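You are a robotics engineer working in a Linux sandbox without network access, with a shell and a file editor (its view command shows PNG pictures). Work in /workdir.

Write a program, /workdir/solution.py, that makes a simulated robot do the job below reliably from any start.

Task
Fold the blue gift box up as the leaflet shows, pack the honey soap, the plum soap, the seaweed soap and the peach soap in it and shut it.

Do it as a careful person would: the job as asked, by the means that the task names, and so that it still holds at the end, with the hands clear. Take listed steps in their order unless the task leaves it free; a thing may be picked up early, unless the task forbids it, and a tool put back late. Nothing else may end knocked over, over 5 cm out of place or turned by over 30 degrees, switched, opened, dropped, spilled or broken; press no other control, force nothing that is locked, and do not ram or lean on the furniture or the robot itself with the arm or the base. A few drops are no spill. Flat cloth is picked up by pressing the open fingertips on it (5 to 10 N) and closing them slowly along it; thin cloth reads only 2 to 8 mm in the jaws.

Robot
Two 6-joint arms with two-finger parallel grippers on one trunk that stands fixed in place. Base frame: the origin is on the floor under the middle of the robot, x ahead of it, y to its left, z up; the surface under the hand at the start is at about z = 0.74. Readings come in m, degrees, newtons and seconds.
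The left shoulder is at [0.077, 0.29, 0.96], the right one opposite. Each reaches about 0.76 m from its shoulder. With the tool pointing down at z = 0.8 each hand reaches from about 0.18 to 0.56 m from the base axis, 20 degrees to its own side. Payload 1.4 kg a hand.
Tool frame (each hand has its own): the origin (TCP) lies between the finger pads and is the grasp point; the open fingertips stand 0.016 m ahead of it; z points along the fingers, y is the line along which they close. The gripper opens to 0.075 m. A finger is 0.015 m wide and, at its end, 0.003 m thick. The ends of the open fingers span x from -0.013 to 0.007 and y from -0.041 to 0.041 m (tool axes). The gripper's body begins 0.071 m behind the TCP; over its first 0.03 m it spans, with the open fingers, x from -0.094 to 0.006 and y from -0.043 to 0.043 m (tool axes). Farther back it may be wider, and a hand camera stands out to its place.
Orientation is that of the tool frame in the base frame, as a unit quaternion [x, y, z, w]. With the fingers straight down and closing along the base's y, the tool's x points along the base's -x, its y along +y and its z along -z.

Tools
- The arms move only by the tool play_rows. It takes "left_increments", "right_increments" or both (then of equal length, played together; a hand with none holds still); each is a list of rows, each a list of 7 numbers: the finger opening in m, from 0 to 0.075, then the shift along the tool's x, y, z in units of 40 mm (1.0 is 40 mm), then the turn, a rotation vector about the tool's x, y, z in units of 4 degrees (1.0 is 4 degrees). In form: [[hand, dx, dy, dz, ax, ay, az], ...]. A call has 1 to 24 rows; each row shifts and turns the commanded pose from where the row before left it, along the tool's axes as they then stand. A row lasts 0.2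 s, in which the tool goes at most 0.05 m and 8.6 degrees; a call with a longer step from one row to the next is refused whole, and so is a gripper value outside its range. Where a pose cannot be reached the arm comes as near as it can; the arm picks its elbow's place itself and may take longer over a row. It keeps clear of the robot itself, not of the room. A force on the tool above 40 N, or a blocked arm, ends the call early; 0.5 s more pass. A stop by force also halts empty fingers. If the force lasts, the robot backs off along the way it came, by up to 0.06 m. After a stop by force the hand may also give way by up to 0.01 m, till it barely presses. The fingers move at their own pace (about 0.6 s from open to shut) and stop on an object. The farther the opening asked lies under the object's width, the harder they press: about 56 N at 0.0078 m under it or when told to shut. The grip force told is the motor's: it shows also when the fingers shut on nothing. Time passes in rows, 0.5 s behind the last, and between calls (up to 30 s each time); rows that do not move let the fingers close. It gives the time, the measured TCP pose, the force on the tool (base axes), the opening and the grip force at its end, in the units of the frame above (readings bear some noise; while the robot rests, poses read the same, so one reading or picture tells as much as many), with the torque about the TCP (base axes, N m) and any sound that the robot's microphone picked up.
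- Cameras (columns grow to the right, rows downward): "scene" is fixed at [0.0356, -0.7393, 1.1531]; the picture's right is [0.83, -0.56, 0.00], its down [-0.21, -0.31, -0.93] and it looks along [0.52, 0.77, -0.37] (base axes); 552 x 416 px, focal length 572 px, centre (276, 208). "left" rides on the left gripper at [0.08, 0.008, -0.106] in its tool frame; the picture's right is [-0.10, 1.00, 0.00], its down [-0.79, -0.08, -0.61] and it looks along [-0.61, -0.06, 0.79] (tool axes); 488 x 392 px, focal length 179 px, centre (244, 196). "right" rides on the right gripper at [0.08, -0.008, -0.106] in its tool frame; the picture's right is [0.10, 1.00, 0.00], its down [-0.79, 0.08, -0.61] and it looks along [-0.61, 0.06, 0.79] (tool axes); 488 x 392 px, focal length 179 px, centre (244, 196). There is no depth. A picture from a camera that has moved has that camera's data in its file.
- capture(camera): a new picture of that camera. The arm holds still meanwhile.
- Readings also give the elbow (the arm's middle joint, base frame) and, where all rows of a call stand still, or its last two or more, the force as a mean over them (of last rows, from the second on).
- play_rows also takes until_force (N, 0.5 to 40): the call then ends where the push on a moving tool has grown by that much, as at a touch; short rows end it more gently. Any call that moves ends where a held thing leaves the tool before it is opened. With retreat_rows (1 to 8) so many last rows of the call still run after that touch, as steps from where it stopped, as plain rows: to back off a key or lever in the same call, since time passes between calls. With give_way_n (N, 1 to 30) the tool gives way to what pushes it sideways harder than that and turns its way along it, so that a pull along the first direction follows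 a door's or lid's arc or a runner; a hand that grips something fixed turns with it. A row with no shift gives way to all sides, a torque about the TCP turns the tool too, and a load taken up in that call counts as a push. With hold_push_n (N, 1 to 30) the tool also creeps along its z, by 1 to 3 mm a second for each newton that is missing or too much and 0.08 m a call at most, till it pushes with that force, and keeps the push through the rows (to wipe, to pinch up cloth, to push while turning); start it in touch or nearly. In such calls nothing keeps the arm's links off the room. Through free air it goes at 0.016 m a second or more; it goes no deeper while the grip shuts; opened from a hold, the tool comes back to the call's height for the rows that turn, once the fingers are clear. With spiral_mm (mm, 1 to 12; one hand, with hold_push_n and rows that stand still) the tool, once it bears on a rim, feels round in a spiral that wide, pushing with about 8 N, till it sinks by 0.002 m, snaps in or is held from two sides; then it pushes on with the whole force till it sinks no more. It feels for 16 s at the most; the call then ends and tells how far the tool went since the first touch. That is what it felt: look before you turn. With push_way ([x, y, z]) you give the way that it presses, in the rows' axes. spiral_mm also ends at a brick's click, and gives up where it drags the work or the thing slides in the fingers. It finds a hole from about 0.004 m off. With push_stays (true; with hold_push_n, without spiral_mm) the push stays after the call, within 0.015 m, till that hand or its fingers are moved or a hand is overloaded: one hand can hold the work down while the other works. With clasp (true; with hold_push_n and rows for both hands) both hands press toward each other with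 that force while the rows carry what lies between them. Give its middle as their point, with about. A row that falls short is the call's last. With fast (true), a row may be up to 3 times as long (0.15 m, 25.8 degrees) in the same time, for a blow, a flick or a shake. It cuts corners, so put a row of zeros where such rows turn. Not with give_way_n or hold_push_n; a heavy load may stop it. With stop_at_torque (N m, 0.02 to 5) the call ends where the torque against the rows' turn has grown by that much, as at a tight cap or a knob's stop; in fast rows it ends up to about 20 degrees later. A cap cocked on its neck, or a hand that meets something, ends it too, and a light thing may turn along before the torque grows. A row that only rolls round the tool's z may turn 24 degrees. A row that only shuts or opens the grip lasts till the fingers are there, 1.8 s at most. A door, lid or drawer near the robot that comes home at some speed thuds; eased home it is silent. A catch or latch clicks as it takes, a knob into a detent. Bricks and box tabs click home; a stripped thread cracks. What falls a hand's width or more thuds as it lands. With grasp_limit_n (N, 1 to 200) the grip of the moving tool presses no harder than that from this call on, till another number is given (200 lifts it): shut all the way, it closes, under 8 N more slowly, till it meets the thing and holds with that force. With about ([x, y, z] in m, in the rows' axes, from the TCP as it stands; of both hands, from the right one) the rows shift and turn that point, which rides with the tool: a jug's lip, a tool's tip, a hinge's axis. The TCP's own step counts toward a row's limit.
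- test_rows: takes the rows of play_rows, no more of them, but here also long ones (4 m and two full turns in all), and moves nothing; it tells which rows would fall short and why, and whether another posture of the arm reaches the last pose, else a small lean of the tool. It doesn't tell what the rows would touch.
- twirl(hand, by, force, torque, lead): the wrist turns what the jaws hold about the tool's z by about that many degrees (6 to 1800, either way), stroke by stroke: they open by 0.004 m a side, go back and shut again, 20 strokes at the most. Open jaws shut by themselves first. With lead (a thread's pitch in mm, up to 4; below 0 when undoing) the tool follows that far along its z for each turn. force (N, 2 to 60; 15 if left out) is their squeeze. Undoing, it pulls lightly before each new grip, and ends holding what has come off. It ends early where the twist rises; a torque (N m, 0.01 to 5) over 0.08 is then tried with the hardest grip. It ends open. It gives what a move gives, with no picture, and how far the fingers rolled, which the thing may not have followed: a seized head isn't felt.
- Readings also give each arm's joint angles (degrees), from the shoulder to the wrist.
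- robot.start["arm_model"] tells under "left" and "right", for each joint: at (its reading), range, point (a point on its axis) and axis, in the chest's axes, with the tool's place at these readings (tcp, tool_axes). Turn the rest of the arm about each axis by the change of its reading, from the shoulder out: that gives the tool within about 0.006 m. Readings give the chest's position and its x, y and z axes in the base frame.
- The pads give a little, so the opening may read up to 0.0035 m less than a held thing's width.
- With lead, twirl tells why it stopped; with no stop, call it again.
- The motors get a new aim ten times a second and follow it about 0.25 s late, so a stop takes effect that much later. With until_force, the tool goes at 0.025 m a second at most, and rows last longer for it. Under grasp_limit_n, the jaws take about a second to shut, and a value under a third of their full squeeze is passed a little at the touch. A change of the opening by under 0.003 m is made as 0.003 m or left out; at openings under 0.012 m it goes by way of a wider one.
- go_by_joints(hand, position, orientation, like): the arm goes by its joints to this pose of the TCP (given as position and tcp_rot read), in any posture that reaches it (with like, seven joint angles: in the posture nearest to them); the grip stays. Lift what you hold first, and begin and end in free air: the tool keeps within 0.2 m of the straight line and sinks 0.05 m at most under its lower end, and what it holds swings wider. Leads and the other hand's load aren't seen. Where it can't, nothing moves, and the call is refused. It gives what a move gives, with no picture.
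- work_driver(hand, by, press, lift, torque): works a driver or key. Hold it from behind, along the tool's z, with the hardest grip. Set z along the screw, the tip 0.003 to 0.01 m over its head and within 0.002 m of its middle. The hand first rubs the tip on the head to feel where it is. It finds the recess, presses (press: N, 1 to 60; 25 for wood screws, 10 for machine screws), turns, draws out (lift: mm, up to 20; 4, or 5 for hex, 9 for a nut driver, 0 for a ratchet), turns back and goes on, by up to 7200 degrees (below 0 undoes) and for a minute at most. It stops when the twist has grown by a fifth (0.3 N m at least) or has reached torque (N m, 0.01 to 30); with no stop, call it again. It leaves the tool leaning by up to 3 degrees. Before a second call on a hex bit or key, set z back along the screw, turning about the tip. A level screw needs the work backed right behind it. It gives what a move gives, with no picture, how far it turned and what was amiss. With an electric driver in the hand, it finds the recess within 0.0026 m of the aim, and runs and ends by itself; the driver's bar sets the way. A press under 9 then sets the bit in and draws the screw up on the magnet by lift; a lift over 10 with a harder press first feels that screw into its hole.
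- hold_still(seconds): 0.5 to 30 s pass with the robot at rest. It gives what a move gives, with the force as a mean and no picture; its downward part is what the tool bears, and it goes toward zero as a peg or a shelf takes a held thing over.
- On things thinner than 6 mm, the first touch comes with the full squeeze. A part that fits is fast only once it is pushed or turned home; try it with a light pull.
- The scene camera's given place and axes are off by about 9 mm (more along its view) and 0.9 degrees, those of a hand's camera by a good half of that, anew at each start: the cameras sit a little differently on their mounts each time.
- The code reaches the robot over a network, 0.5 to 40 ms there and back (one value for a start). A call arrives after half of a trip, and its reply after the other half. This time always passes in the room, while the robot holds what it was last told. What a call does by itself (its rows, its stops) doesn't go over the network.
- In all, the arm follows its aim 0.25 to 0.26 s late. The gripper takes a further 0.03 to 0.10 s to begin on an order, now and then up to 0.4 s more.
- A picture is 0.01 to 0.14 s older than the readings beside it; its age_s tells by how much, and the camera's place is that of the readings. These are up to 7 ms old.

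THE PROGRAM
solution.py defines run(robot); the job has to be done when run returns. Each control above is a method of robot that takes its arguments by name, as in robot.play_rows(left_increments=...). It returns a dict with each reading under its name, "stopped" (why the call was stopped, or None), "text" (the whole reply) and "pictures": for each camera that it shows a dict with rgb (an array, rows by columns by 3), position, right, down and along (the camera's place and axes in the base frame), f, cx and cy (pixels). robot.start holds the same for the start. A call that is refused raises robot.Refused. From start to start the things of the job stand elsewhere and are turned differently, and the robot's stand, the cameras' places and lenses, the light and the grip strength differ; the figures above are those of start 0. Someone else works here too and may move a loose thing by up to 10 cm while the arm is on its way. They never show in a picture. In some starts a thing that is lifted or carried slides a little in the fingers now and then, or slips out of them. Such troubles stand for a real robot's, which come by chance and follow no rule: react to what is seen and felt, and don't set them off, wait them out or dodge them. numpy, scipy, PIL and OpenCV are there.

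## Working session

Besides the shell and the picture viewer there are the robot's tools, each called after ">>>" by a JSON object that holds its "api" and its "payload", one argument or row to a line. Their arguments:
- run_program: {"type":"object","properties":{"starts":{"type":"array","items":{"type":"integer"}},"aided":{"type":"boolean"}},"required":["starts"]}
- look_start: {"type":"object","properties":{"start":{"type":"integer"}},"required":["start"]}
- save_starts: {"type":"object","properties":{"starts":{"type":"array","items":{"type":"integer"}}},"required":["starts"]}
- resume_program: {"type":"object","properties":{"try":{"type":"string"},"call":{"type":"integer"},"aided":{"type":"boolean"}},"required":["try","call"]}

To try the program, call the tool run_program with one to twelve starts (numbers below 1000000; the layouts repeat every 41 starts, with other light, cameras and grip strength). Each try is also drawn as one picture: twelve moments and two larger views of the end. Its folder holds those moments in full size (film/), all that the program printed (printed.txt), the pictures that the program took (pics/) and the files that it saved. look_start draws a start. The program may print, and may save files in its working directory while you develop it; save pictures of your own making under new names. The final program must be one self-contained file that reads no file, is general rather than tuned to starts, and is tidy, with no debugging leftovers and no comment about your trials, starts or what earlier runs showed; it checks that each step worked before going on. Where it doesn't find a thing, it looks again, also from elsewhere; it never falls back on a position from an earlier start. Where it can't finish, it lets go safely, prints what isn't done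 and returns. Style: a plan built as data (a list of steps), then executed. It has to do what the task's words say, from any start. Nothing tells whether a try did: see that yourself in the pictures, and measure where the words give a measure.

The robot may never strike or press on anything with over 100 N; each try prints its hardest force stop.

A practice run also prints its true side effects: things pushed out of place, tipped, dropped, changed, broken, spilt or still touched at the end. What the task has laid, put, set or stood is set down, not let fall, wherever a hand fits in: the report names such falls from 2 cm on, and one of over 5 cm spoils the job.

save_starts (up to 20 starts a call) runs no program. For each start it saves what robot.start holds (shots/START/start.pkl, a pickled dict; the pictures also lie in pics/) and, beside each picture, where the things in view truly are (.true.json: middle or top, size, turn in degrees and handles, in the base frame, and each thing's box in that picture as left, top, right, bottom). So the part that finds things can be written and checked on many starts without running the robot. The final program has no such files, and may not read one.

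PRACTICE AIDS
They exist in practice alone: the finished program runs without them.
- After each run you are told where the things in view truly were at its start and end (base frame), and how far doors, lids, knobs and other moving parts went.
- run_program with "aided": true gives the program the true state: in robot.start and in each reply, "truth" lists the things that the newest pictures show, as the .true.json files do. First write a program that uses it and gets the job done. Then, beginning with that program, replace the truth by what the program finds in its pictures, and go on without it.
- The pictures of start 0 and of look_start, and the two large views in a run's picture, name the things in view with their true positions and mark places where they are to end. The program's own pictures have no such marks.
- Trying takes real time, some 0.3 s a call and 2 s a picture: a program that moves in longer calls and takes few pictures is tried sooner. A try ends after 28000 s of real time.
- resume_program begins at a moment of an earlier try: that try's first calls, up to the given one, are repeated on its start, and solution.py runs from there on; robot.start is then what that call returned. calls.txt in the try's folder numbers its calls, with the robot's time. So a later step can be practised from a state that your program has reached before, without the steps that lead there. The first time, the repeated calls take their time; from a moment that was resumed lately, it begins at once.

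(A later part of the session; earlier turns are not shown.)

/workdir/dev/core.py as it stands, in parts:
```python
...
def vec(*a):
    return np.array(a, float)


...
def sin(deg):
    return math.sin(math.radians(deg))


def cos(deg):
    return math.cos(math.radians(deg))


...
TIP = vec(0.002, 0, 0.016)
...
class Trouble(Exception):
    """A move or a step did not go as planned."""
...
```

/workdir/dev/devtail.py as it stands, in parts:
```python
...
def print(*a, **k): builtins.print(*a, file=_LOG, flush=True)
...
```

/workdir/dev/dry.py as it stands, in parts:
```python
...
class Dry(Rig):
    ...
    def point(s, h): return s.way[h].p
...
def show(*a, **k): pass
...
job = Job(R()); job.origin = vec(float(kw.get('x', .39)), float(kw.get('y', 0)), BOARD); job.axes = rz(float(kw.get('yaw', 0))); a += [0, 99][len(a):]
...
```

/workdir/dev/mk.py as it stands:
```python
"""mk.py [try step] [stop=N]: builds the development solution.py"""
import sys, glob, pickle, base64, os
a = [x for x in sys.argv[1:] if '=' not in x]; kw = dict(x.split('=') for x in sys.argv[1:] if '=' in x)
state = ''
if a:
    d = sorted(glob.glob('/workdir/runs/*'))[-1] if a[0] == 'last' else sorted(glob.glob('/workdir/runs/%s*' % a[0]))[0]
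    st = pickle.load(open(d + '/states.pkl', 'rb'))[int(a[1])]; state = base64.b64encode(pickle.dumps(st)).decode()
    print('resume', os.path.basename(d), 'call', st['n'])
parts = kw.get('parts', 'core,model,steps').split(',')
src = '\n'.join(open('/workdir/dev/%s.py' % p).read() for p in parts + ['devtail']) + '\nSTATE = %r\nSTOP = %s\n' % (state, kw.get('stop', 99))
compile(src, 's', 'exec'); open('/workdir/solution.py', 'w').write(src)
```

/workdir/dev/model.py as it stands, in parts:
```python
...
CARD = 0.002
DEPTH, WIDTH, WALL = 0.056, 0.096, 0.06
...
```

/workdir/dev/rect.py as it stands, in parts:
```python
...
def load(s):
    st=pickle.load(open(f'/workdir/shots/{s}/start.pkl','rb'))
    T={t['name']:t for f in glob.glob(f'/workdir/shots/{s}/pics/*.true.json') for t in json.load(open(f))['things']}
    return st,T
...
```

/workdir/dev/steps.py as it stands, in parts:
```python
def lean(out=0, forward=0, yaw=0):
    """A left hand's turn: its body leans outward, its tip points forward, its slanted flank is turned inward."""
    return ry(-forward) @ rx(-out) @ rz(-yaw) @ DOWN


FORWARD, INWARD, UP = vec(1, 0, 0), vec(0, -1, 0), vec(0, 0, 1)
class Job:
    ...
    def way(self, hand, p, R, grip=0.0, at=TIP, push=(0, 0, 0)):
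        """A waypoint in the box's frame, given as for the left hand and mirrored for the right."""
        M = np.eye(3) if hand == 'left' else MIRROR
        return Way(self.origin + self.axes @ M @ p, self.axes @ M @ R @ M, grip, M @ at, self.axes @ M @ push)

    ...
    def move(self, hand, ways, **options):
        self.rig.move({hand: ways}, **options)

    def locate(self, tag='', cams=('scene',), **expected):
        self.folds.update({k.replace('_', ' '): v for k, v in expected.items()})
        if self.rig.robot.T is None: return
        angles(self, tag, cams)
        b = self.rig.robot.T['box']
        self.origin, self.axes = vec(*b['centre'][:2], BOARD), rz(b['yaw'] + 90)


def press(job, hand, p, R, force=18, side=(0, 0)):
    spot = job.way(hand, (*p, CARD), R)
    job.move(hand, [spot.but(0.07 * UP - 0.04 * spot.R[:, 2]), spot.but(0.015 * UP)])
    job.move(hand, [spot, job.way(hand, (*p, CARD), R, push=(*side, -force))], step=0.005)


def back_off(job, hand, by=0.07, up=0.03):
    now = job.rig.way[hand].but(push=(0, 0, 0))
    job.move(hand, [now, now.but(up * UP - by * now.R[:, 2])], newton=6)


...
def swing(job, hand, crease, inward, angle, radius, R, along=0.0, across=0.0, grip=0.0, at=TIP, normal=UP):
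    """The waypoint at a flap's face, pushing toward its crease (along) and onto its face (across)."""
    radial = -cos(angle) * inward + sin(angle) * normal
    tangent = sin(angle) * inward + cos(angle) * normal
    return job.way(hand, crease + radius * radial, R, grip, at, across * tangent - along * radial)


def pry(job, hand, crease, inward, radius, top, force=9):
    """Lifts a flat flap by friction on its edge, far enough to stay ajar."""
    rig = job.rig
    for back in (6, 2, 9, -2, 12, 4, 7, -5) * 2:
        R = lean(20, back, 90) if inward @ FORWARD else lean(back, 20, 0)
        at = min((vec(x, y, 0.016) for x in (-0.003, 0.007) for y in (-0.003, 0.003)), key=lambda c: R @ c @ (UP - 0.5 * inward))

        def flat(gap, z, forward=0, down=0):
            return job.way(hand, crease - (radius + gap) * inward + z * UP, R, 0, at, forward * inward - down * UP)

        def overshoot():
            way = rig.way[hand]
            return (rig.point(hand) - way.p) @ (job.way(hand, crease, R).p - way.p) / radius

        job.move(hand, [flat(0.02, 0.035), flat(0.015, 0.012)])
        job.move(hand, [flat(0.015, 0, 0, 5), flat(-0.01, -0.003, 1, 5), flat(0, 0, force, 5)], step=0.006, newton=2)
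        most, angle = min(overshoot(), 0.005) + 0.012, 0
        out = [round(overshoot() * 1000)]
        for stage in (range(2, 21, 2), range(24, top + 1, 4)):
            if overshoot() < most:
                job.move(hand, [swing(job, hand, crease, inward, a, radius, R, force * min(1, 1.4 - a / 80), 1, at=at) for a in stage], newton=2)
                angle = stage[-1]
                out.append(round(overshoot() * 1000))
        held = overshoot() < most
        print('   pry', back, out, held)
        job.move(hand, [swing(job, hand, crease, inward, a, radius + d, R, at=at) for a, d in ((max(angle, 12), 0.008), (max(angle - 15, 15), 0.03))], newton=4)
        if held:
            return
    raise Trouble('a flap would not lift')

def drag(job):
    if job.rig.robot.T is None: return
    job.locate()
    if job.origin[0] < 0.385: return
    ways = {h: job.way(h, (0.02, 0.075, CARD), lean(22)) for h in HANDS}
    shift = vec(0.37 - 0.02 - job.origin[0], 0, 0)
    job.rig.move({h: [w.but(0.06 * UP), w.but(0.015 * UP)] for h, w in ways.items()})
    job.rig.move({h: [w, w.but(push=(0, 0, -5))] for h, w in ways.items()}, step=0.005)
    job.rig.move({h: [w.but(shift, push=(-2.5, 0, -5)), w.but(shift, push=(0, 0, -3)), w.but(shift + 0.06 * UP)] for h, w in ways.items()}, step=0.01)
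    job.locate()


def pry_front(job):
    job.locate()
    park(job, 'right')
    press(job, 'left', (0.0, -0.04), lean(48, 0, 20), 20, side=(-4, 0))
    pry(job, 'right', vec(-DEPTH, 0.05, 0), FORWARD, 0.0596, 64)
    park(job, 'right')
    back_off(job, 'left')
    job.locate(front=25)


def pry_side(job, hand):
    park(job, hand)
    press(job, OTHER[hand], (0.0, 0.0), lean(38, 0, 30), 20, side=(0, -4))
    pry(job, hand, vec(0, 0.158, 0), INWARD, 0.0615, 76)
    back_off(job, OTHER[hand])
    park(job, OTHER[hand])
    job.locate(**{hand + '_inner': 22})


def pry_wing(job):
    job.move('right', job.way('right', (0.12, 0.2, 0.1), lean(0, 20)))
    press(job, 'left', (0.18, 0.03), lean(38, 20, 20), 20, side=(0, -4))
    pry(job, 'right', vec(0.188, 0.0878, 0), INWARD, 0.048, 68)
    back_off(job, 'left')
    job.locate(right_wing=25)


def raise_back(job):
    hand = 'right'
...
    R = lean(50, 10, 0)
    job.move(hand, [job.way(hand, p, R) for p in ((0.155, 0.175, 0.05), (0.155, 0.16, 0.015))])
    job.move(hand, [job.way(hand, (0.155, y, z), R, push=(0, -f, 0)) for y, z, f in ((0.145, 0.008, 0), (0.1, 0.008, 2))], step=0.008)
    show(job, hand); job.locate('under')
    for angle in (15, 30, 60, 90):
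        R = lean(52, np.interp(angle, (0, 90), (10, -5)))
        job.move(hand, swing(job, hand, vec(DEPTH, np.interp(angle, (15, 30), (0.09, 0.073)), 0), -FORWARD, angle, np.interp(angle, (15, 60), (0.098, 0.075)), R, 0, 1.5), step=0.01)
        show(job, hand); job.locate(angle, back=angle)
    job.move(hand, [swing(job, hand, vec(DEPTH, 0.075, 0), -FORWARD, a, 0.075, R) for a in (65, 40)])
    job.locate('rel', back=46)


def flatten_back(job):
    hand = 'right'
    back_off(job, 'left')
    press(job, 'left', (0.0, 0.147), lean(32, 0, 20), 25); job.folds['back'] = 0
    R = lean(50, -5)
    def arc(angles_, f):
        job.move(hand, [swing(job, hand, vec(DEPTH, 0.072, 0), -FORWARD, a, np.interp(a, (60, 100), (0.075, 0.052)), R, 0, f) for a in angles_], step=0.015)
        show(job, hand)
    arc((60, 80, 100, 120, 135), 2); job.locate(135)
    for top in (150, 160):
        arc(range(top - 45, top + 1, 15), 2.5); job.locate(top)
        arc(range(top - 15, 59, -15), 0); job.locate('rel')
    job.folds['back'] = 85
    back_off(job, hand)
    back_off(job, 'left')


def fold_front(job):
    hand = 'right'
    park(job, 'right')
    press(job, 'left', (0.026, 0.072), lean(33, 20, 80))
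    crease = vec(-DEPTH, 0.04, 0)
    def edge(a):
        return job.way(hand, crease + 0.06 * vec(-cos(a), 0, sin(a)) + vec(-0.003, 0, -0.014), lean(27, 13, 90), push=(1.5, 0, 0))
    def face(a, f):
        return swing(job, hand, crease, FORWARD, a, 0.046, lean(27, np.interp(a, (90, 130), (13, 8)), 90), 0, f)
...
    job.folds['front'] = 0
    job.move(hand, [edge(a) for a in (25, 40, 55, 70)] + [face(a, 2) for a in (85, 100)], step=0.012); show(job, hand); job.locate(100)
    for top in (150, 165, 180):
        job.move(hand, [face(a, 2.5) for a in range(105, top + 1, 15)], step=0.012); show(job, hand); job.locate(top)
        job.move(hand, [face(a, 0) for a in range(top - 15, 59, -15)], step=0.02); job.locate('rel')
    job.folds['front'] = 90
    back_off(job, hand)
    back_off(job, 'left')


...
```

```bash
cd /workdir; dev/log 2 | cut -c1-200
```

```text
== runs/030_start18
STEP 0 pry front #0
  #1   [0.394, 0.04, 0.75] -90.0 
   pry 6 [1, 1, 8] True
  #12   [0.394, 0.04, 0.75] -90.0 
STEP 1 drag #12
  #13   [0.394, 0.04, 0.75] -90.0 
  #17   [0.369, 0.041, 0.75] -90.0 
STEP 2 pry right #17
   pry 6 [9, 36] False
   pry 2 [9, 38] False
   pry 9 [8, 8, 6] True
  #36  riw=22 rwt=3 [0.369, 0.041, 0.75] -90.0 
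STEP 3 pry left #36
   pry 6 [6, 36] False
   pry 2 [6, 37] False
   pry 9 [6, 35] False
   pry -2 [7, 38] False
   pry 12 [6, 33] False
   pry 4 [6, 37] False
   pry 7 [6, 36] False
   pry -5 [6, 7, 4] True
  #75  liw=27 riw=22 rwt=3 [0.369, 0.041, 0.75] -90.0 
STEP 4 pry wing #75
   pry 6 [8, 53] False
   pry 2 [8, 8, 18] False
   pry 9 [7, 50] False
   pry -2 [7, 7, 19] False
   pry 12 [6, 6, 5] True
  #103  liw=27 riw=22 rlw=17 rwt=3 [0.369, 0.041, 0.75] -90.0 
STEP 5 raise back #103
 t219  r [ 155. -100.    8.] err [-1.  1.  4.] F [ 0.3  2.2 -0.9] g0.0
  #108 under liw=27 riw=22 rlw=52 rwt=3 [0.37, 0.041, 0.75] -90.0 
 t220  r [151. -90.  25.] err [ 0. -5. -4.] F [-0.5  1.   1.5] g0.0
  #110 15 bw=3 liw=27 riw=22 rlw=53 rwt=3 [0.37, 0.041, 0.75] -90.0 
 t222  r [134. -73.  45.] err [  8. -17.  -9.] F [-1.1  4.1  1.4] g0.0
  #112 30 bw=14 liw=27 l=4 riw=22 rlw=54 rwt=3 [0.37, 0.041, 0.75] -90.0 
 t224  r [ 94. -73.  65.] err [ 12. -14. -10.] F [-2.9  3.2  1.6] g0.0
  #114 60 bw=44 liw=27 l=4 riw=22 rlw=48 rwt=3 [0.37, 0.041, 0.75] -90.0 
 t225  r [ 56. -73.  75.] err [ 18. -13.  -9.] F [-4.3  2.7  0.9] g0.0
  #116 90 bw=73 liw=27 l=-5 riw=22 rlw=33 rwt=3 [0.369, 0.041, 0.75] -90.0 
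  #118 rel bw=45 liw=27 l=3 riw=22 rlw=48 rwt=3 [0.369, 0.041, 0.75] -90.0 
STEP 6 flatten back #118
 t235  r [ 19. -72.  37.] err [ -9.  -4. -11.] F [0.  0.1 0.5] g0.0
  #123 135 bw=36 lfe=1 liw=27 llw=-1 l=1 riw=22 rlw=34 rwt=3 [0.342, 0.064, 0.75] -94.0 
 t237  r [ 11. -72.  26.] err [-6. -7. -9.] F [-0.3  2.5 -1.7] g0.0
  #125 150 bw=36 lfe=1 liw=27 llw=-1 l=1 rbe=-2 riw=22 rlw=34 rwt=3 [0.342, 0.064, 0.75] -94.0 
 t239  r [ 94. -72.  65.] err [-1. -0.  0.] F [-0.1 -0.  -0. ] g0.0
  #127 rel bw=25 lfe=1 liw=27 llw=-1 rbe=-2 riw=22 rlw=26 rwt=3 [0.342, 0.064, 0.75] -94.0 
 t242  r [  7. -72.  18.] err [-6. -4. -8.] F [-0.1  0.1 -0.7] g0.0
  #129 160 bw=25 lfe=1 liw=27 llw=-1 rbe=-1 riw=22 rlw=26 rwt=3 [0.342, 0.064, 0.75] -94.0 
 t244  r [ 80. -72.  65.] err [-1.  0.  0.] F [-0.  -0.1  0. ] g0.0
  #131 rel bw=24 lfe=1 liw=27 llw=-1 rbe=-1 riw=22 rlw=26 rwt=3 [0.342, 0.064, 0.75] -94.0 
STEP 7 fold front #133
   NOTE 137 right hand out of reach, approached as far as the arm can: row 11 (row 11: the arm would meet the robot's body; short by 0.004 m and 0.0 degrees)
FAILED Trouble('a move ended early: out of reach')
[('fold_front', 'job.move(hand, [job.way(hand, p, lean(27, 13, 90)) for p in ((-0.12, 0'), ('move', 'self.rig.move({hand: ways}, **options)')]
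  #140 end bw=24 lfe=1 liw=27 llw=-1 rbe=-1 riw=22 rlw=26 rwt=3 [0.342, 0.064, 0.75] -94.0 
== runs/030_start23
STEP 0 pry front #0
  #1   [0.444, -0.01, 0.75] -90.0 
   pry 6 [2, 40] False
   pry 2 [2, 46] False
   pry 9 [2, 43] False
   pry -2 [2, 50] False
   pry 12 [2, 38] False
   pry 4 [2, 44] False
   pry 7 [3, 41] False
   pry -5 [3, 53] False
   pry 6 [3, 3, 7] True
  #44   [0.445, -0.01, 0.75] -90.0 
STEP 1 drag #44
  #45   [0.445, -0.01, 0.75] -90.0 
  #49   [0.395, -0.009, 0.75] -90.0 
STEP 2 pry right #49
   pry 6 [7, 35] False
   pry 2 [7, 7, 4] True
  #64  riw=24 [0.395, -0.01, 0.75] -90.0 
STEP 3 pry left #64
   pry 6 [3, 36] False
   pry 2 [3, 40] False
   pry 9 [4, 36] False
   pry -2 [2, 4, 6] True
  #87  liw=32 riw=24 [0.395, -0.009, 0.75] -90.0 
STEP 4 pry wing #87
   pry 6 [5, 4, 19] False
   pry 2 [4, 4, 3] True
  #102  liw=32 riw=24 rlw=17 [0.395, -0.01, 0.75] -90.0 
STEP 5 raise back #102
 t219  r [ 155. -100.    8.] err [1. 2. 3.] F [-0.   1.7 -0.4] g0.0
  #107 under liw=32 riw=24 rlw=54 [0.395, -0.01, 0.75] -90.0 
 t220  r [151. -90.  25.] err [-0. -6. -4.] F [-0.4  1.   1.5] g0.0
  #109 15 liw=32 l=1 riw=24 rlw=56 [0.395, -0.01, 0.75] -90.0 
 t221  r [134. -73.  45.] err [  8. -18.  -8.] F [-1.4  3.9  1.3] g0.0
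  #111 30 liw=32 l=3 riw=24 rlw=56 [0.396, -0.009, 0.75] -90.0 
 t223  r [ 94. -73.  65.] err [ 13. -18. -10.] F [-2.6  4.1  1.2] g0.0
  #113 60 bw=43 liw=32 l=2 riw=24 rlw=51 [0.396, -0.009, 0.75] -90.0 
 t224  r [ 56. -73.  75.] err [ 13. -17.  -7.] F [-3.3  4.7 -0.3] g0.0
  #115 90 bw=77 liw=32 l=-2 riw=24 rlw=48 [0.396, -0.009, 0.75] -90.0 
  #117 rel bw=39 liw=32 l=1 riw=24 rlw=54 [0.396, -0.009, 0.75] -89.0 
STEP 6 flatten back #117
 t235  r [ 19. -72.  37.] err [-10.  -4.  -9.] F [ 0.4  0.4 -0. ] g0.0
  #122 135 bw=35 lbe=1 lfe=1 liw=32 l=1 riw=24 rlw=33 [0.382, 0.013, 0.75] -89.0 
 t236  r [ 11. -72.  26.] err [ -8.  -5. -11.] F [ 0.2  0.7 -0.3] g0.0
  #124 150 bw=35 lbe=1 lfe=1 liw=32 l=1 riw=24 rlw=33 [0.382, 0.013, 0.75] -89.0 
 t239  r [ 94. -72.  65.] err [-1. -0.  1.] F [ 0.2  0.4 -0.1] g0.0
  #126 rel bw=23 lbe=1 lfe=1 liw=32 riw=24 rlw=28 [0.382, 0.013, 0.75] -89.0 
 t241  r [  7. -72.  18.] err [-4. -5. -6.] F [-0.   1.9 -1.8] g0.0
  #128 160 bw=23 lbe=1 lfe=1 liw=32 riw=24 rlw=28 [0.382, 0.013, 0.75] -89.0 
 t243  r [ 80. -72.  65.] err [-0. -0.  1.] F [ 0.1  0.4 -0.1] g0.0
  #130 rel bw=21 lbe=1 lfe=1 liw=32 riw=24 rlw=27 [0.382, 0.013, 0.75] -89.0 
STEP 7 fold front #132
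 t260  r [-48. -40.  45.] err [11.  2.  6.] F [ 0.2  0.  -0.7] g0.0
  #138 100 bw=23 lbe=1 lfe=1 liw=31 riw=24 rlw=27 [0.382, 0.013, 0.75] -89.0 
 t262  r [-16. -40.  23.] err [ 2. -4. -3.] F [ 0.2  0.2 -0.8] g0.0
  #140 150 bw=23 lbe=1 lfe=1 liw=31 riw=24 rlw=27 [0.382, 0.013, 0.75] -89.0 
  #142 rel bw=23 lbe=1 lfe=1 liw=31 riw=24 rlw=27 [0.382, 0.013, 0.75] -89.0 
 t267  r [-12. -40.  12.] err [-4. -6. -5.] F [ 0.6  0.4 -1.4] g0.0
  #144 165 bw=23 lbe=1 lfe=1 liw=31 riw=24 rlw=27 [0.382, 0.013, 0.75] -89.0 
  #146 rel bw=23 lbe=1 lfe=1 liw=31 riw=24 rlw=27 [0.382, 0.013, 0.75] -89.0 
 t272  r [-10. -40.   0.] err [-5. -5.  6.] F [ 2.4  3.  -9.5] g0.0
  #148 180 bw=23 lbe=1 lfe=1 liw=31 riw=24 rlw=27 [0.382, 0.013, 0.75] -89.0 
  #150 rel bw=23 lbe=1 lfe=1 liw=31 riw=24 rlw=27 [0.382, 0.013, 0.75] -89.0 
```

```bash
cd /workdir; python3 - <<'E'
from PIL import Image
m=Image.open('runs/030_start23/film.png'); print(m.size)
m.crop((0,200,1280,1000)).save('v/a.png')
E
ls runs/030_start23/film
```

```text
(1280, 1000)
00_0s.png
01_31s.png
02_64s.png
03_86s.png
04_106s.png
05_146s.png
06_200s.png
07_224s.png
08_243s.png
09_262s.png
10_269s.png
11_278s.png
```

View /workdir/v/a.png

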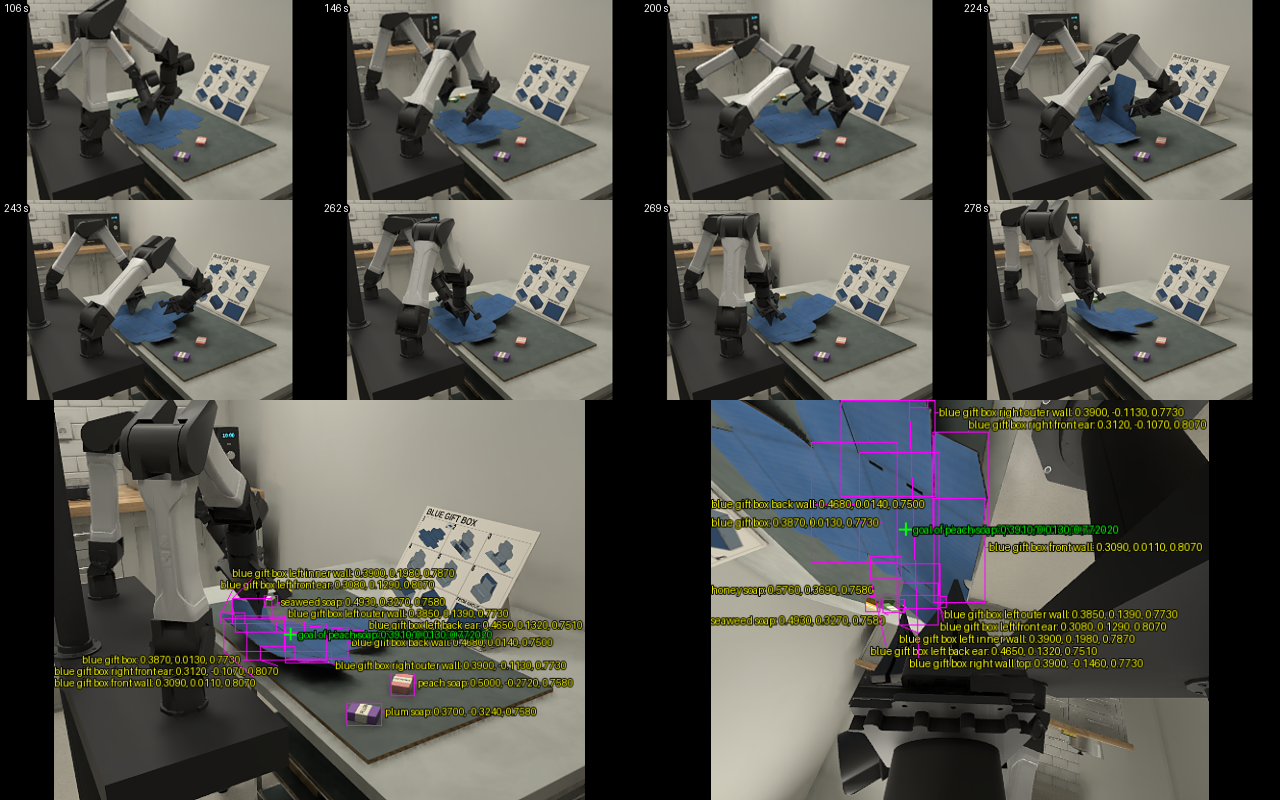

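```bash
cd /workdir
python3 - <<'E'
s=open('dev/steps.py').read()
s=s.replace("for back in (6, 2, 9, -2, 12, 4, 7, -5) * 2:\n        R = lean(20, back, 90) if inward @ FORWARD else lean(back, 20, 0)","for back in (-5, -1, 3, -8, 8, -3, 12, 1) * 2:\n        R = lean(back, 20, 0)")
s=s.replace("force * min(1, 1.4 - a / 80)","force").replace("top, force=9","top, force=8").replace("min(overshoot(), 0.005) + 0.012","min(overshoot(), 0.009) + 0.009")
a=s.index('def pry_front('); b=s.index('def pry_side(')
s=s[:a]+s[b:]
a=s.index('def raise_back('); b=s.index('def fold_front(')
s=s[:a]+'''def raise_back(job):
    hand, crease = 'right', vec(DEPTH, 0.078, 0)
    press(job, 'left', (-0.01, 0.06), lean(38, 5, 30))
    R = lean(50, 10, 0)
    job.move(hand, [job.way(hand, p, R) for p in ((0.155, 0.175, 0.05), (0.155, 0.16, 0.015))])
    ways = [job.way(hand, (0.155, y, 0.008), R, push=(0, -f, 0)) for y, f in ((0.145, 0), (0.1, 2))]
    ways += [swing(job, hand, vec(DEPTH, y, 0), -FORWARD, a, r, lean(52, 10 - a / 6), 0, 1.5) for a, r, y in ((15, 0.098, 0.09), (30, 0.09, 0.078), (60, 0.078, 0.078), (90, 0.078, 0.078))]
    job.move(hand, ways, step=0.01)
    show(job, hand); job.locate(90)
    job.move(hand, [swing(job, hand, vec(DEPTH, y, 0), -FORWARD, a, r, lean(52, 10 - a / 6)) for a, r, y in ((60, 0.078, 0.085), (30, 0.085, 0.09), (12, 0.09, 0.1), (15, 0.09, 0.18))]
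             + [job.way(hand, (0.1, 0.21, 0.1), lean(30, 10))], step=0.02)
    job.locate('rel', back=24)


def tip_back(job):
    hand = 'left'
    back_off(job, hand, 0.05)
    R = lean(22, 12, 10)
    job.move(hand, [job.way(hand, (0.1, 0.05, 0.1), R), job.way(hand, (0.125, 0.03, 0.07), R)])
    job.folds['back'] = 0
    job.move(hand, [swing(job, hand, vec(DEPTH, 0.03, 0), -FORWARD, a, 0.075, R) for a in (35, 15, 2)] + [job.way(hand, (0.131, 0.03, CARD), R, push=(0, 0, -14))], step=0.008)
    b = job.origin; job.locate('tipped'); job.origin = b


def pinch_front(job):
    hand = 'right'
    def hold(tilt, angle, grip, back=0.0, down=0):
        crease = vec(DEPTH - 2 * DEPTH * cos(tilt), 0.045, 2 * DEPTH * sin(tilt))
        return job.way(hand, crease + (0.04 + back) * vec(-cos(angle), 0, sin(angle)), lean(15, 90 - angle, 90), grip, vec(0, 0, 0), -down * UP)
    job.move(hand, [job.way(hand, (-0.08, 0.15, 0.15), lean(20, 20, 60), 0.07), hold(25, 62, 0.07, 0.055), hold(25, 52, 0.07, 0.02), hold(25, 52, 0.07)], step=0.02)
    job.locate('at', ('scene', 'right'), keep=True)
    job.move(hand, [hold(25, 52, 0)] * 4)
    show(job, hand); job.locate('shut', keep=True)
    job.move(hand, [hold(12, 70, 0), hold(0, 92, 0, down=3), hold(0, 55, 0, down=3)], step=0.008, turn=5)
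    show(job, hand); job.locate('up', keep=True)
    back_off(job, 'left', 0.05, 0.08)
    press(job, 'left', (0.0, 0.147), lean(32, 0, 20), 25)
    job.move(hand, [hold(0, 55, 0.03)] * 3 + [hold(0, 60, 0.03, 0.07), job.way(hand, (-0.02, 0.2, 0.13), lean(25, 10, 45))])
    job.locate('done', front=45)


def flatten_back(job):
    hand = 'right'
    R = lean(50, 5)
    job.move(hand, [job.way(hand, p, R) for p in ((0.11, 0.2, 0.09), (0.135, 0.17, 0.015), (0.135, 0.13, 0.01))])
    def arc(angles_, f, step=0.012):
        job.move(hand, [swing(job, hand, vec(DEPTH, 0.07, 0), -FORWARD, a, np.interp(a, (75, 105), (0.078, 0.052)), lean(50, np.interp(a, (10, 70), (5, -6))), 0, f) for a in angles_], step=step)
        show(job, hand)
    arc((8, 30, 50, 70, 90, 105, 120, 135), 2); job.locate(135)
    for top in (150, 165):
        arc(range(top - 45, top + 1, 15), 2.5); job.locate(top)
        arc(range(top - 15, 59, -15), 0, 0.02); job.locate('rel')
    job.folds['back'] = 85
    back_off(job, hand)
    back_off(job, 'left')


'''+s[b:s.index('PLAN =')]+'''PLAN = [('drag', drag), ('pry right', pry_side, 'right'), ('pry left', pry_side, 'left'), ('pry wing', pry_wing),
        ('raise back', raise_back), ('tip back', tip_back), ('pinch front', pinch_front), ('flatten back', flatten_back), ('fold front', fold_front)]
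'''
s=s.replace("def locate(self, tag='', cams=('scene',), **expected):","def locate(self, tag='', cams=('scene',), keep=False, **expected):").replace("        b = self.rig.robot.T['box']\n","        if keep: return\n        b = self.rig.robot.T['box']\n")
s=s.replace("b = job.origin; job.locate('tipped'); job.origin = b","job.locate('tipped', keep=True)")
s=s.replace("""    job.move(hand, [job.way(hand, p, lean(27, 13, 90)) for p in ((-0.12, 0.1, 0.1), (-0.135, 0.04, 0.05), (-0.128, 0.04, 0.012))])""","""    job.move(hand, [job.way(hand, p, lean(27, 13, 90)) for p in ((-0.11, 0.1, 0.1), (-0.125, 0.04, 0.07), (-0.122, 0.04, 0.022))])""").replace("for a in (25, 40, 55, 70)]","for a in (40, 55, 70)]")
open('dev/steps.py','w').write(s)
E
python3 dev/dry.py 4 9 x=.38 y=.04 2>&1 | grep -v 'pry -*[0-9]* \[' | grep -v "finger/right wing" | cut -c1-250; python3 dev/mk.py
```

```text
4 raise back
5 tip back
6 pinch front
7 flatten back
    arc 162 {'r low palm': 23}
    back_off 42 {'l palm/left wing': 6}
8 fold front
```

>>> {"api": "run_program", "payload": {
  "starts": [18,23],
  "aided": true
}}

```text
start 18: the program ran to its end; ended at 192 s after 102 calls; force stops 0; side effects: none; picture: runs/031_start18/film.png
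truly, at the start (base frame, m): blue gift box middle [0.394, 0.04, 0.75], turned -90.0 degrees; honey soap middle [0.407, 0.422, 0.758], turned -142.0 degrees; blue gift box inside top [0.398, 0.04, 0.751], turned -90.0 degrees; plum soap middle [0.303, -0.264, 0.758], turned 176.0 degrees; seaweed soap middle [0.523, 0.336, 0.758], turned 36.0 degrees; peach soap middle [0.548, -0.184, 0.758], turned 7.0 degrees; blue gift box left front ear middle [0.31, 0.158, 0.75], turned to -0.0 degrees (shut 90.0, open 0.0); blue gift box left outer wall middle [0.394, 0.166, 0.75], turned to 0.0 degrees (shut 90.0, open 0.0); blue gift box left wall top middle [0.394, 0.198, 0.75], turned to -0.0 degrees (shut 90.0, open 0.0); blue gift box left inner wall middle [0.394, 0.23, 0.75], turned to -0.0 degrees (shut 90.0, open 0.0); blue gift box front wall middle [0.308, 0.04, 0.75], turned to 0.0 degrees (shut 90.0, open 0.0); blue gift box right front ear middle [0.31, -0.078, 0.75], turned to -0.0 degrees (shut 90.0, open 0.0); blue gift box right outer wall middle [0.394, -0.086, 0.75], turned to 0.0 degrees (shut 90.0, open 0.0); blue gift box right wall top middle [0.394, -0.118, 0.75], turned to -0.0 degrees (shut 90.0, open 0.0); blue gift box left back ear middle [0.478, 0.158, 0.75], turned to 0.0 degrees (shut 90.0, open 0.0); blue gift box right inner wall middle [0.394, -0.15, 0.75], turned to -0.0 degrees (shut 90.0, open 0.0)
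truly, at the end (base frame, m): blue gift box middle [0.369, 0.039, 0.75], turned -90.0 degrees; honey soap middle [0.407, 0.422, 0.758], turned -142.0 degrees; blue gift box inside top [0.373, 0.039, 0.751], turned -90.0 degrees; plum soap middle [0.303, -0.264, 0.758], turned 176.0 degrees; seaweed soap middle [0.523, 0.336, 0.758], turned 36.0 degrees; peach soap middle [0.548, -0.184, 0.758], turned 7.0 degrees; blue gift box left outer wall middle [0.369, 0.165, 0.75], turned to 0.0 degrees (shut 90.0, open 0.0); blue gift box left wall top middle [0.369, 0.197, 0.75], turned to 0.7 degrees (shut 90.0, open 0.0); blue gift box left inner wall middle [0.37, 0.225, 0.766], turned to 31.2 degrees (shut 90.0, open 0.0); blue gift box left back ear middle [0.454, 0.157, 0.75], turned to 0.1 degrees (shut 90.0, open 0.0); blue gift box left front ear middle [0.285, 0.157, 0.75], turned to 0.0 degrees (shut 90.0, open 0.0); blue gift box right front ear middle [0.285, -0.079, 0.75], turned to 0.0 degrees (shut 90.0, open 0.0); blue gift box front wall middle [0.284, 0.039, 0.75], turned to 0.0 degrees (shut 90.0, open 0.0); blue gift box back wall middle [0.455, 0.039, 0.75], turned to 0.0 degrees (shut 90.0, open 0.0); blue gift box right outer wall middle [0.369, -0.087, 0.75], turned to 0.1 degrees (shut 90.0, open 0.0); blue gift box right wall top middle [0.369, -0.119, 0.75], turned to -1.5 degrees (shut 90.0, open 0.0)
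truly, parts that move: blue gift box left front ear turns from 90 (shut) to 0 (open) degrees: -0 at the start, -0 to -0 on the way, 0 at the end; blue gift box left outer wall turns from 90 (shut) to 0 (open) degrees: 0 at the start, -0.1 to 0 on the way, 0 at the end; blue gift box left wall top turns from 90 (shut) to 0 (open) degrees: -0 at the start, -0.1 to 10.1 on the way, 0.7 at the end; blue gift box left inner wall turns from 90 (shut) to 0 (open) degrees: -0 at the start, -0 to 67.6 on the way, 31.2 at the end; blue gift box front wall turns from 90 (shut) to 0 (open) degrees: 0 at the start, 0 to 0.1 on the way, 0 at the end; blue gift box right front ear turns from 90 (shut) to 0 (open) degrees: -0 at the start, -0 to -0 on the way, 0 at the end; blue gift box right outer wall turns from 90 (shut) to 0 (open) degrees: 0 at the start, 0 to 0.1 on the way, 0.1 at the end; blue gift box right wall top turns from 90 (shut) to 0 (open) degrees: -0 at the start, -1.7 to 7.5 on the way, -1.5 at the end

start 23: the program ran to its end; ended at 184 s after 91 calls; force stops 0; side effects: gift box is still touched; picture: runs/031_start23/film.png
truly, at the start (base frame, m): blue gift box middle [0.444, -0.01, 0.75], turned -90.0 degrees; honey soap middle [0.576, 0.369, 0.758], turned -109.0 degrees; blue gift box inside top [0.448, -0.01, 0.751], turned -90.0 degrees; plum soap middle [0.37, -0.324, 0.758], turned -51.0 degrees; seaweed soap middle [0.493, 0.327, 0.758], turned 129.0 degrees; peach soap middle [0.5, -0.272, 0.758], turned 41.0 degrees; blue gift box right front ear middle [0.36, -0.128, 0.75], turned to -0.0 degrees (shut 90.0, open 0.0); blue gift box front wall middle [0.358, -0.01, 0.75], turned to 0.0 degrees (shut 90.0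, open 0.0); blue gift box right outer wall middle [0.444, -0.136, 0.75], turned to 0.0 degrees (shut 90.0, open 0.0); blue gift box right wall top middle [0.444, -0.168, 0.75], turned to -0.0 degrees (shut 90.0, open 0.0); blue gift box left front ear middle [0.36, 0.108, 0.75], turned to -0.0 degrees (shut 90.0, open 0.0); blue gift box right inner wall middle [0.444, -0.2, 0.75], turned to -0.0 degrees (shut 90.0, open 0.0); blue gift box left outer wall middle [0.444, 0.116, 0.75], turned to 0.0 degrees (shut 90.0, open 0.0); blue gift box right back ear middle [0.528, -0.128, 0.75], turned to 0.0 degrees (shut 90.0, open 0.0); blue gift box back wall middle [0.53, -0.01, 0.75], turned to -0.0 degrees (shut 90.0, open 0.0); gift box work board middle [0.528, -0.01, 0.744], turned -90.0 degrees
truly, at the end (base frame, m): blue gift box middle [0.395, -0.01, 0.75], turned -90.0 degrees; honey soap middle [0.576, 0.369, 0.758], turned -109.0 degrees; blue gift box inside top [0.399, -0.01, 0.751], turned -90.0 degrees; plum soap middle [0.37, -0.324, 0.758], turned -51.0 degrees; seaweed soap middle [0.493, 0.327, 0.758], turned 129.0 degrees; peach soap middle [0.5, -0.272, 0.758], turned 40.0 degrees; blue gift box left inner wall middle [0.395, 0.173, 0.77], turned to 38.3 degrees (shut 90.0, open 0.0); blue gift box back wall middle [0.481, -0.01, 0.75], turned to 0.0 degrees (shut 90.0, open 0.0); blue gift box front wall middle [0.309, -0.01, 0.75], turned to 0.0 degrees (shut 90.0, open 0.0); blue gift box left wall top middle [0.395, 0.148, 0.751], turned to 1.2 degrees (shut 90.0, open 0.0); blue gift box right outer wall middle [0.395, -0.136, 0.75], turned to 0.6 degrees (shut 90.0, open 0.0); blue gift box left outer wall middle [0.395, 0.116, 0.75],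 turned to 0.6 degrees (shut 90.0, open 0.0); gift box work board middle [0.528, -0.01, 0.744], turned -90.0 degrees; blue gift box right back ear middle [0.479, -0.129, 0.75], turned to 0.0 degrees (shut 90.0, open 0.0); blue gift box right front ear middle [0.31, -0.128, 0.75], turned to 0.0 degrees (shut 90.0, open 0.0); blue gift box right wall top middle [0.395, -0.169, 0.751], turned to -0.6 degrees (shut 90.0, open 0.0)
truly, parts that move: blue gift box right front ear turns from 90 (shut) to 0 (open) degrees: -0 at the start, -0 to -0 on the way, 0 at the end; blue gift box front wall turns from 90 (shut) to 0 (open) degrees: 0 at the start, 0 to 0.1 on the way, 0 at the end; blue gift box right outer wall turns from 90 (shut) to 0 (open) degrees: 0 at the start, 0 to 0.7 on the way, 0.6 at the end; blue gift box right wall top turns from 90 (shut) to 0 (open) degrees: -0 at the start, -0.7 to 7.3 on the way, -0.6 at the end; blue gift box left front ear turns from 90 (shut) to 0 (open) degrees: -0 at the start, -0 to -0 on the way, 0 at the end; blue gift box right inner wall turns from 90 (shut) to 0 (open) degrees: -0 at the start, -0.7 to 7.7 on the way, -0.7 at the end; blue gift box left outer wall turns from 90 (shut) to 0 (open) degrees: 0 at the start, 0 to 6.9 on the way, 0.6 at the end; blue gift box right back ear turns from 90 (shut) to 0 (open) degrees: 0 at the start, 0 to 0 on the way, 0 at the end
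```

```bash
cd /workdir; dev/log 2 | cut -c1-170
```

```text
== runs/031_start18
STEP 0 drag #0
  #1   [0.394, 0.04, 0.75] -90.0 
  #5   [0.369, 0.039, 0.75] -90.0 
STEP 1 pry right #5
   pry -5 [9, 9, 15] True
  #16  riw=4 rwt=-2 [0.369, 0.039, 0.75] -90.0 
STEP 2 pry left #16
   pry -5 [6, 34] False
   pry -1 [5, 6, 10] True
  #31  liw=31 riw=4 rwt=-2 [0.369, 0.04, 0.75] -90.0 
STEP 3 pry wing #31
   pry -5 [8, 7, 32] False
   pry -1 [7, 7, 13] True
  #46  liw=31 riw=4 rlw=7 rwt=-2 [0.369, 0.04, 0.75] -90.0 
STEP 4 raise back #46
 t107  r [ 56. -78.  78.] err [-6. -1. -4.] F [-0.5  0.2  0.4] g0.0
  #51 90 liw=31 riw=4 rlw=7 rwt=-2 [0.369, 0.04, 0.75] -90.0 
  #53 rel liw=31 riw=4 rlw=7 rwt=-2 [0.369, 0.04, 0.75] -90.0 
STEP 5 tip back #53
  #57 tipped liw=31 riw=4 rlw=6 rwt=-2 [0.369, 0.039, 0.75] -90.0 
STEP 6 pinch front #57
  #60 at liw=31 riw=4 rlw=6 rwt=-2 [0.369, 0.039, 0.75] -90.0 
 t125  r [-70. -45.  79.] err [-0.  3.  3.] F [ 1.2  0.2 -1.5] g0.0
  #62 shut liw=31 riw=4 rlw=6 rwt=-2 [0.369, 0.039, 0.75] -90.0 
 t129  r [-79. -45.  33.] err [-5. -5. -7.] F [ 0.6  0.1 -1.1] g0.0
  #64 up liw=31 riw=4 rlw=6 rwt=-2 [0.369, 0.039, 0.75] -90.0 
  #69 done liw=31 riw=4 rlw=6 rwt=-2 [0.369, 0.039, 0.75] -90.0 
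STEP 7 flatten back #69
 t148  r [ 19. -70.  37.] err [-9. -2. -9.] F [-0.  -0.8  0.5] g0.0
  #72 135 liw=31 riw=4 rlw=6 rwt=-2 [0.369, 0.039, 0.75] -90.0 
 t150  r [ 11. -70.  26.] err [-10.  -4. -10.] F [ 0.1 -0.3 -0. ] g0.0
  #74 150 liw=31 riw=4 rlw=6 rwt=-2 [0.369, 0.039, 0.75] -90.0 
 t152  r [ 95. -70.  68.] err [-2.  1.  1.] F [-0.1 -0.6  0.2] g0.0
  #76 rel liw=31 riw=4 rlw=6 rwt=-2 [0.369, 0.039, 0.75] -90.0 
 t156  r [  6. -70.  13.] err [-3. -3. -6.] F [-0.3  0.3 -1. ] g0.0
  #78 165 liw=31 riw=4 rlw=6 rwt=-2 [0.369, 0.039, 0.75] -90.0 
 t158  r [ 95. -70.  68.] err [0. 2. 2.] F [ 0.  -0.4 -0.1] g0.0
  #80 rel liw=31 riw=4 rlw=6 rwt=-2 [0.369, 0.039, 0.75] -90.0 
STEP 8 fold front #82
 t175  r [-48. -40.  45.] err [12.  2.  5.] F [-0.1 -0.  -0.1] g0.0
  #88 100 liw=31 riw=4 rlw=6 rwt=-2 [0.369, 0.039, 0.75] -90.0 
 t177  r [-16. -40.  23.] err [ 2. -4. -3.] F [ 0.2  0.1 -0.5] g0.0
  #90 150 liw=31 riw=4 rlw=6 rwt=-2 [0.369, 0.039, 0.75] -90.0 
  #92 rel liw=31 riw=4 rlw=6 rwt=-2 [0.369, 0.039, 0.75] -90.0 
 t181  r [-12. -40.  12.] err [-3. -4. -4.] F [ 0.4  0.4 -1.5] g0.0
  #94 165 liw=31 riw=4 rlw=6 rwt=-2 [0.369, 0.039, 0.75] -90.0 
  #96 rel liw=31 riw=4 rlw=6 rwt=-2 [0.369, 0.039, 0.75] -90.0 
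 t187  r [-10. -40.   0.] err [-3. -4.  7.] F [ 2.4  3.1 -9.3] g0.0
  #98 180 liw=31 riw=4 rlw=6 rwt=-2 [0.369, 0.039, 0.75] -90.0 
  #100 rel liw=31 riw=4 rlw=6 rwt=-2 [0.369, 0.039, 0.75] -90.0 
== runs/031_start23
STEP 0 drag #0
  #1   [0.444, -0.01, 0.75] -90.0 
  #5   [0.395, -0.011, 0.75] -90.0 
STEP 1 pry right #5
   pry -5 [8, 36] False
   pry -1 [8, 8, 16] True
  #20   [0.395, -0.011, 0.75] -90.0 
STEP 2 pry left #20
   pry -5 [2, 4, 17] False
   pry -1 [3, 38] False
   pry 3 [3, 35] False
   pry -8 [1, 4, 13] False
   pry 8 [11, 31] False
   pry -3 [5, 35] False
   pry 12 [17, 29] False
   pry 1 [8, 35] False
   pry -5 [4, 36] False
   pry -1 [5, 34] False
   pry 3 [8, 34] False
   pry -8 [0, 37] False
   pry 8 [14, 32] False
   pry -3 [4, 36] False
   pry 12 [24] False
   pry 1 [7, 34] False
FAILED Trouble('a flap would not lift')
[('pry_side', 'pry(job, hand, vec(0, 0.158, 0), INWARD, 0.0615, 76)')]
  #91 end liw=38 lwt=1 [0.395, -0.01, 0.75] -90.0 
```

```bash
cd /workdir; python3 - <<'E'
s=open('dev/steps.py').read()
a=s.index('def pry('); b=s.index('def drag(')
s=s[:a]+'''def stroke_edge(job, hand, crease, inward, radius, back, stages):
    """Presses the fingertips on a flap's edge and draws it up. Tells how many stages the edge stayed with them."""
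    rig, R = job.rig, lean(back, 20)
    at = min((vec(x, y, 0.016) for x in (-0.003, 0.007) for y in (-0.003, 0.003)), key=lambda c: R @ c @ (UP - 0.5 * inward))

    def flat(gap, z, forward=0, down=0):
        return job.way(hand, crease - (radius + gap) * inward + z * UP, R, 0, at, forward * inward - down * UP)

    def overshoot():
        way = rig.way[hand]
        return (rig.point(hand) - way.p) @ (job.way(hand, crease, R).p - way.p) / radius

    job.move(hand, [flat(0.025, 0.035), flat(0.015, 0.012)])
    job.move(hand, [flat(0.015, 0, 0, 5), flat(-0.01, -0.003, 1, 5), flat(0, 0, stages[0][0][1], 5)], step=0.006, newton=2)
    most, angle, held = overshoot() + 0.009, 0, 0
    out = [round(overshoot() * 1000)]
    for stage in stages:
        job.move(hand, [swing(job, hand, crease, inward, a, radius, R, force, 1, at=at) for a, force in stage], newton=2)
        angle = stage[-1][0]
        out.append(round(overshoot() * 1000))
        if overshoot() > most:
            break
        held += 1
    print('   stroke', back, out, held)
    job.move(hand, [swing(job, hand, crease, inward, a, radius + d, R, at=at) for a, d in ((angle, 0.008), (max(angle - 15, 15), 0.03))], newton=4)
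    return held


def pry(job, hand, flap, crease, radius):
    """Lifts a flat flap by friction on its edge, far enough to stay ajar."""
    lift = [[(a, 8) for a in range(2, 21, 2)], [(a, 8) for a in range(23, 45, 3)]]
    widen = [[(a, min(6, 8 - a / 10)) for a in range(3, 70, 4)]]
    for back in (-5, -1, 3, -8, 8, -3, 12, 1) * 2:
        if stroke_edge(job, hand, crease, INWARD, radius, back, lift):
            job.locate('lift', (hand,))
            stroke_edge(job, hand, crease, INWARD, radius, 18, widen)
            job.locate('widen', (hand,), **{flap: 25})
            if job.folds[flap] > 17:
                return
    raise Trouble('a flap would not lift')


'''+s[b:]
s=s.replace("pry(job, hand, vec(0, 0.158, 0), INWARD, 0.0615, 76)","pry(job, hand, hand + ' inner', vec(0, 0.1606, 0), 0.06)").replace("pry(job, 'right', vec(0.188, 0.0878, 0), INWARD, 0.048, 68)","pry(job, 'right', 'right wing', vec(0.188, 0.0878, 0), 0.048)")
s=s.replace("    job.locate(**{hand + '_inner': 22})\n","").replace("    job.locate(right_wing=25)\n","")
s=s.replace("        if keep: return\n","""        for k, t in self.rig.robot.T.items():
            if 'now' in t: self.folds[k.replace(' wall top', ' top').replace(' wall', '').replace('lid wing', 'wing').replace('lid tuck', 'tuck')] = t['now']
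        if keep: return
""")
open('dev/steps.py','w').write(s)
E
python3 dev/dry.py 0 4 x=.38 y=.04 2>&1 | grep -v 'stroke -*[0-9]* \[' | grep -v "finger/right wing" | cut -c1-250; python3 dev/mk.py; python3 -c "
import json,glob
print({t['name'] for f in glob.glob('/workdir/shots/*/pics/*.true.json') for t in json.load(open(f))['things']})"
```

```text
0 drag
1 pry right
2 pry left
3 pry wing
4 raise back
{'blue gift box right wall top', 'blue gift box lid', 'blue gift box front wall', 'blue gift box left lid wing', 'blue gift box right outer wall', 'blue gift box right back ear', 'blue gift box inside', 'blue gift box left front ear', 'seaweed soap', 'plum soap', 'blue gift box tuck flap', 'blue gift box right lid wing', 'blue gift box left back ear', 'blue gift box right inner wall', 'blue gift box left wall top', 'gift box work board', 'blue gift box back wall', 'honey soap', 'blue gift box right front ear', 'blue gift box', 'blue gift box left inner wall', 'blue gift box left outer wall', 'peach soap'}
```

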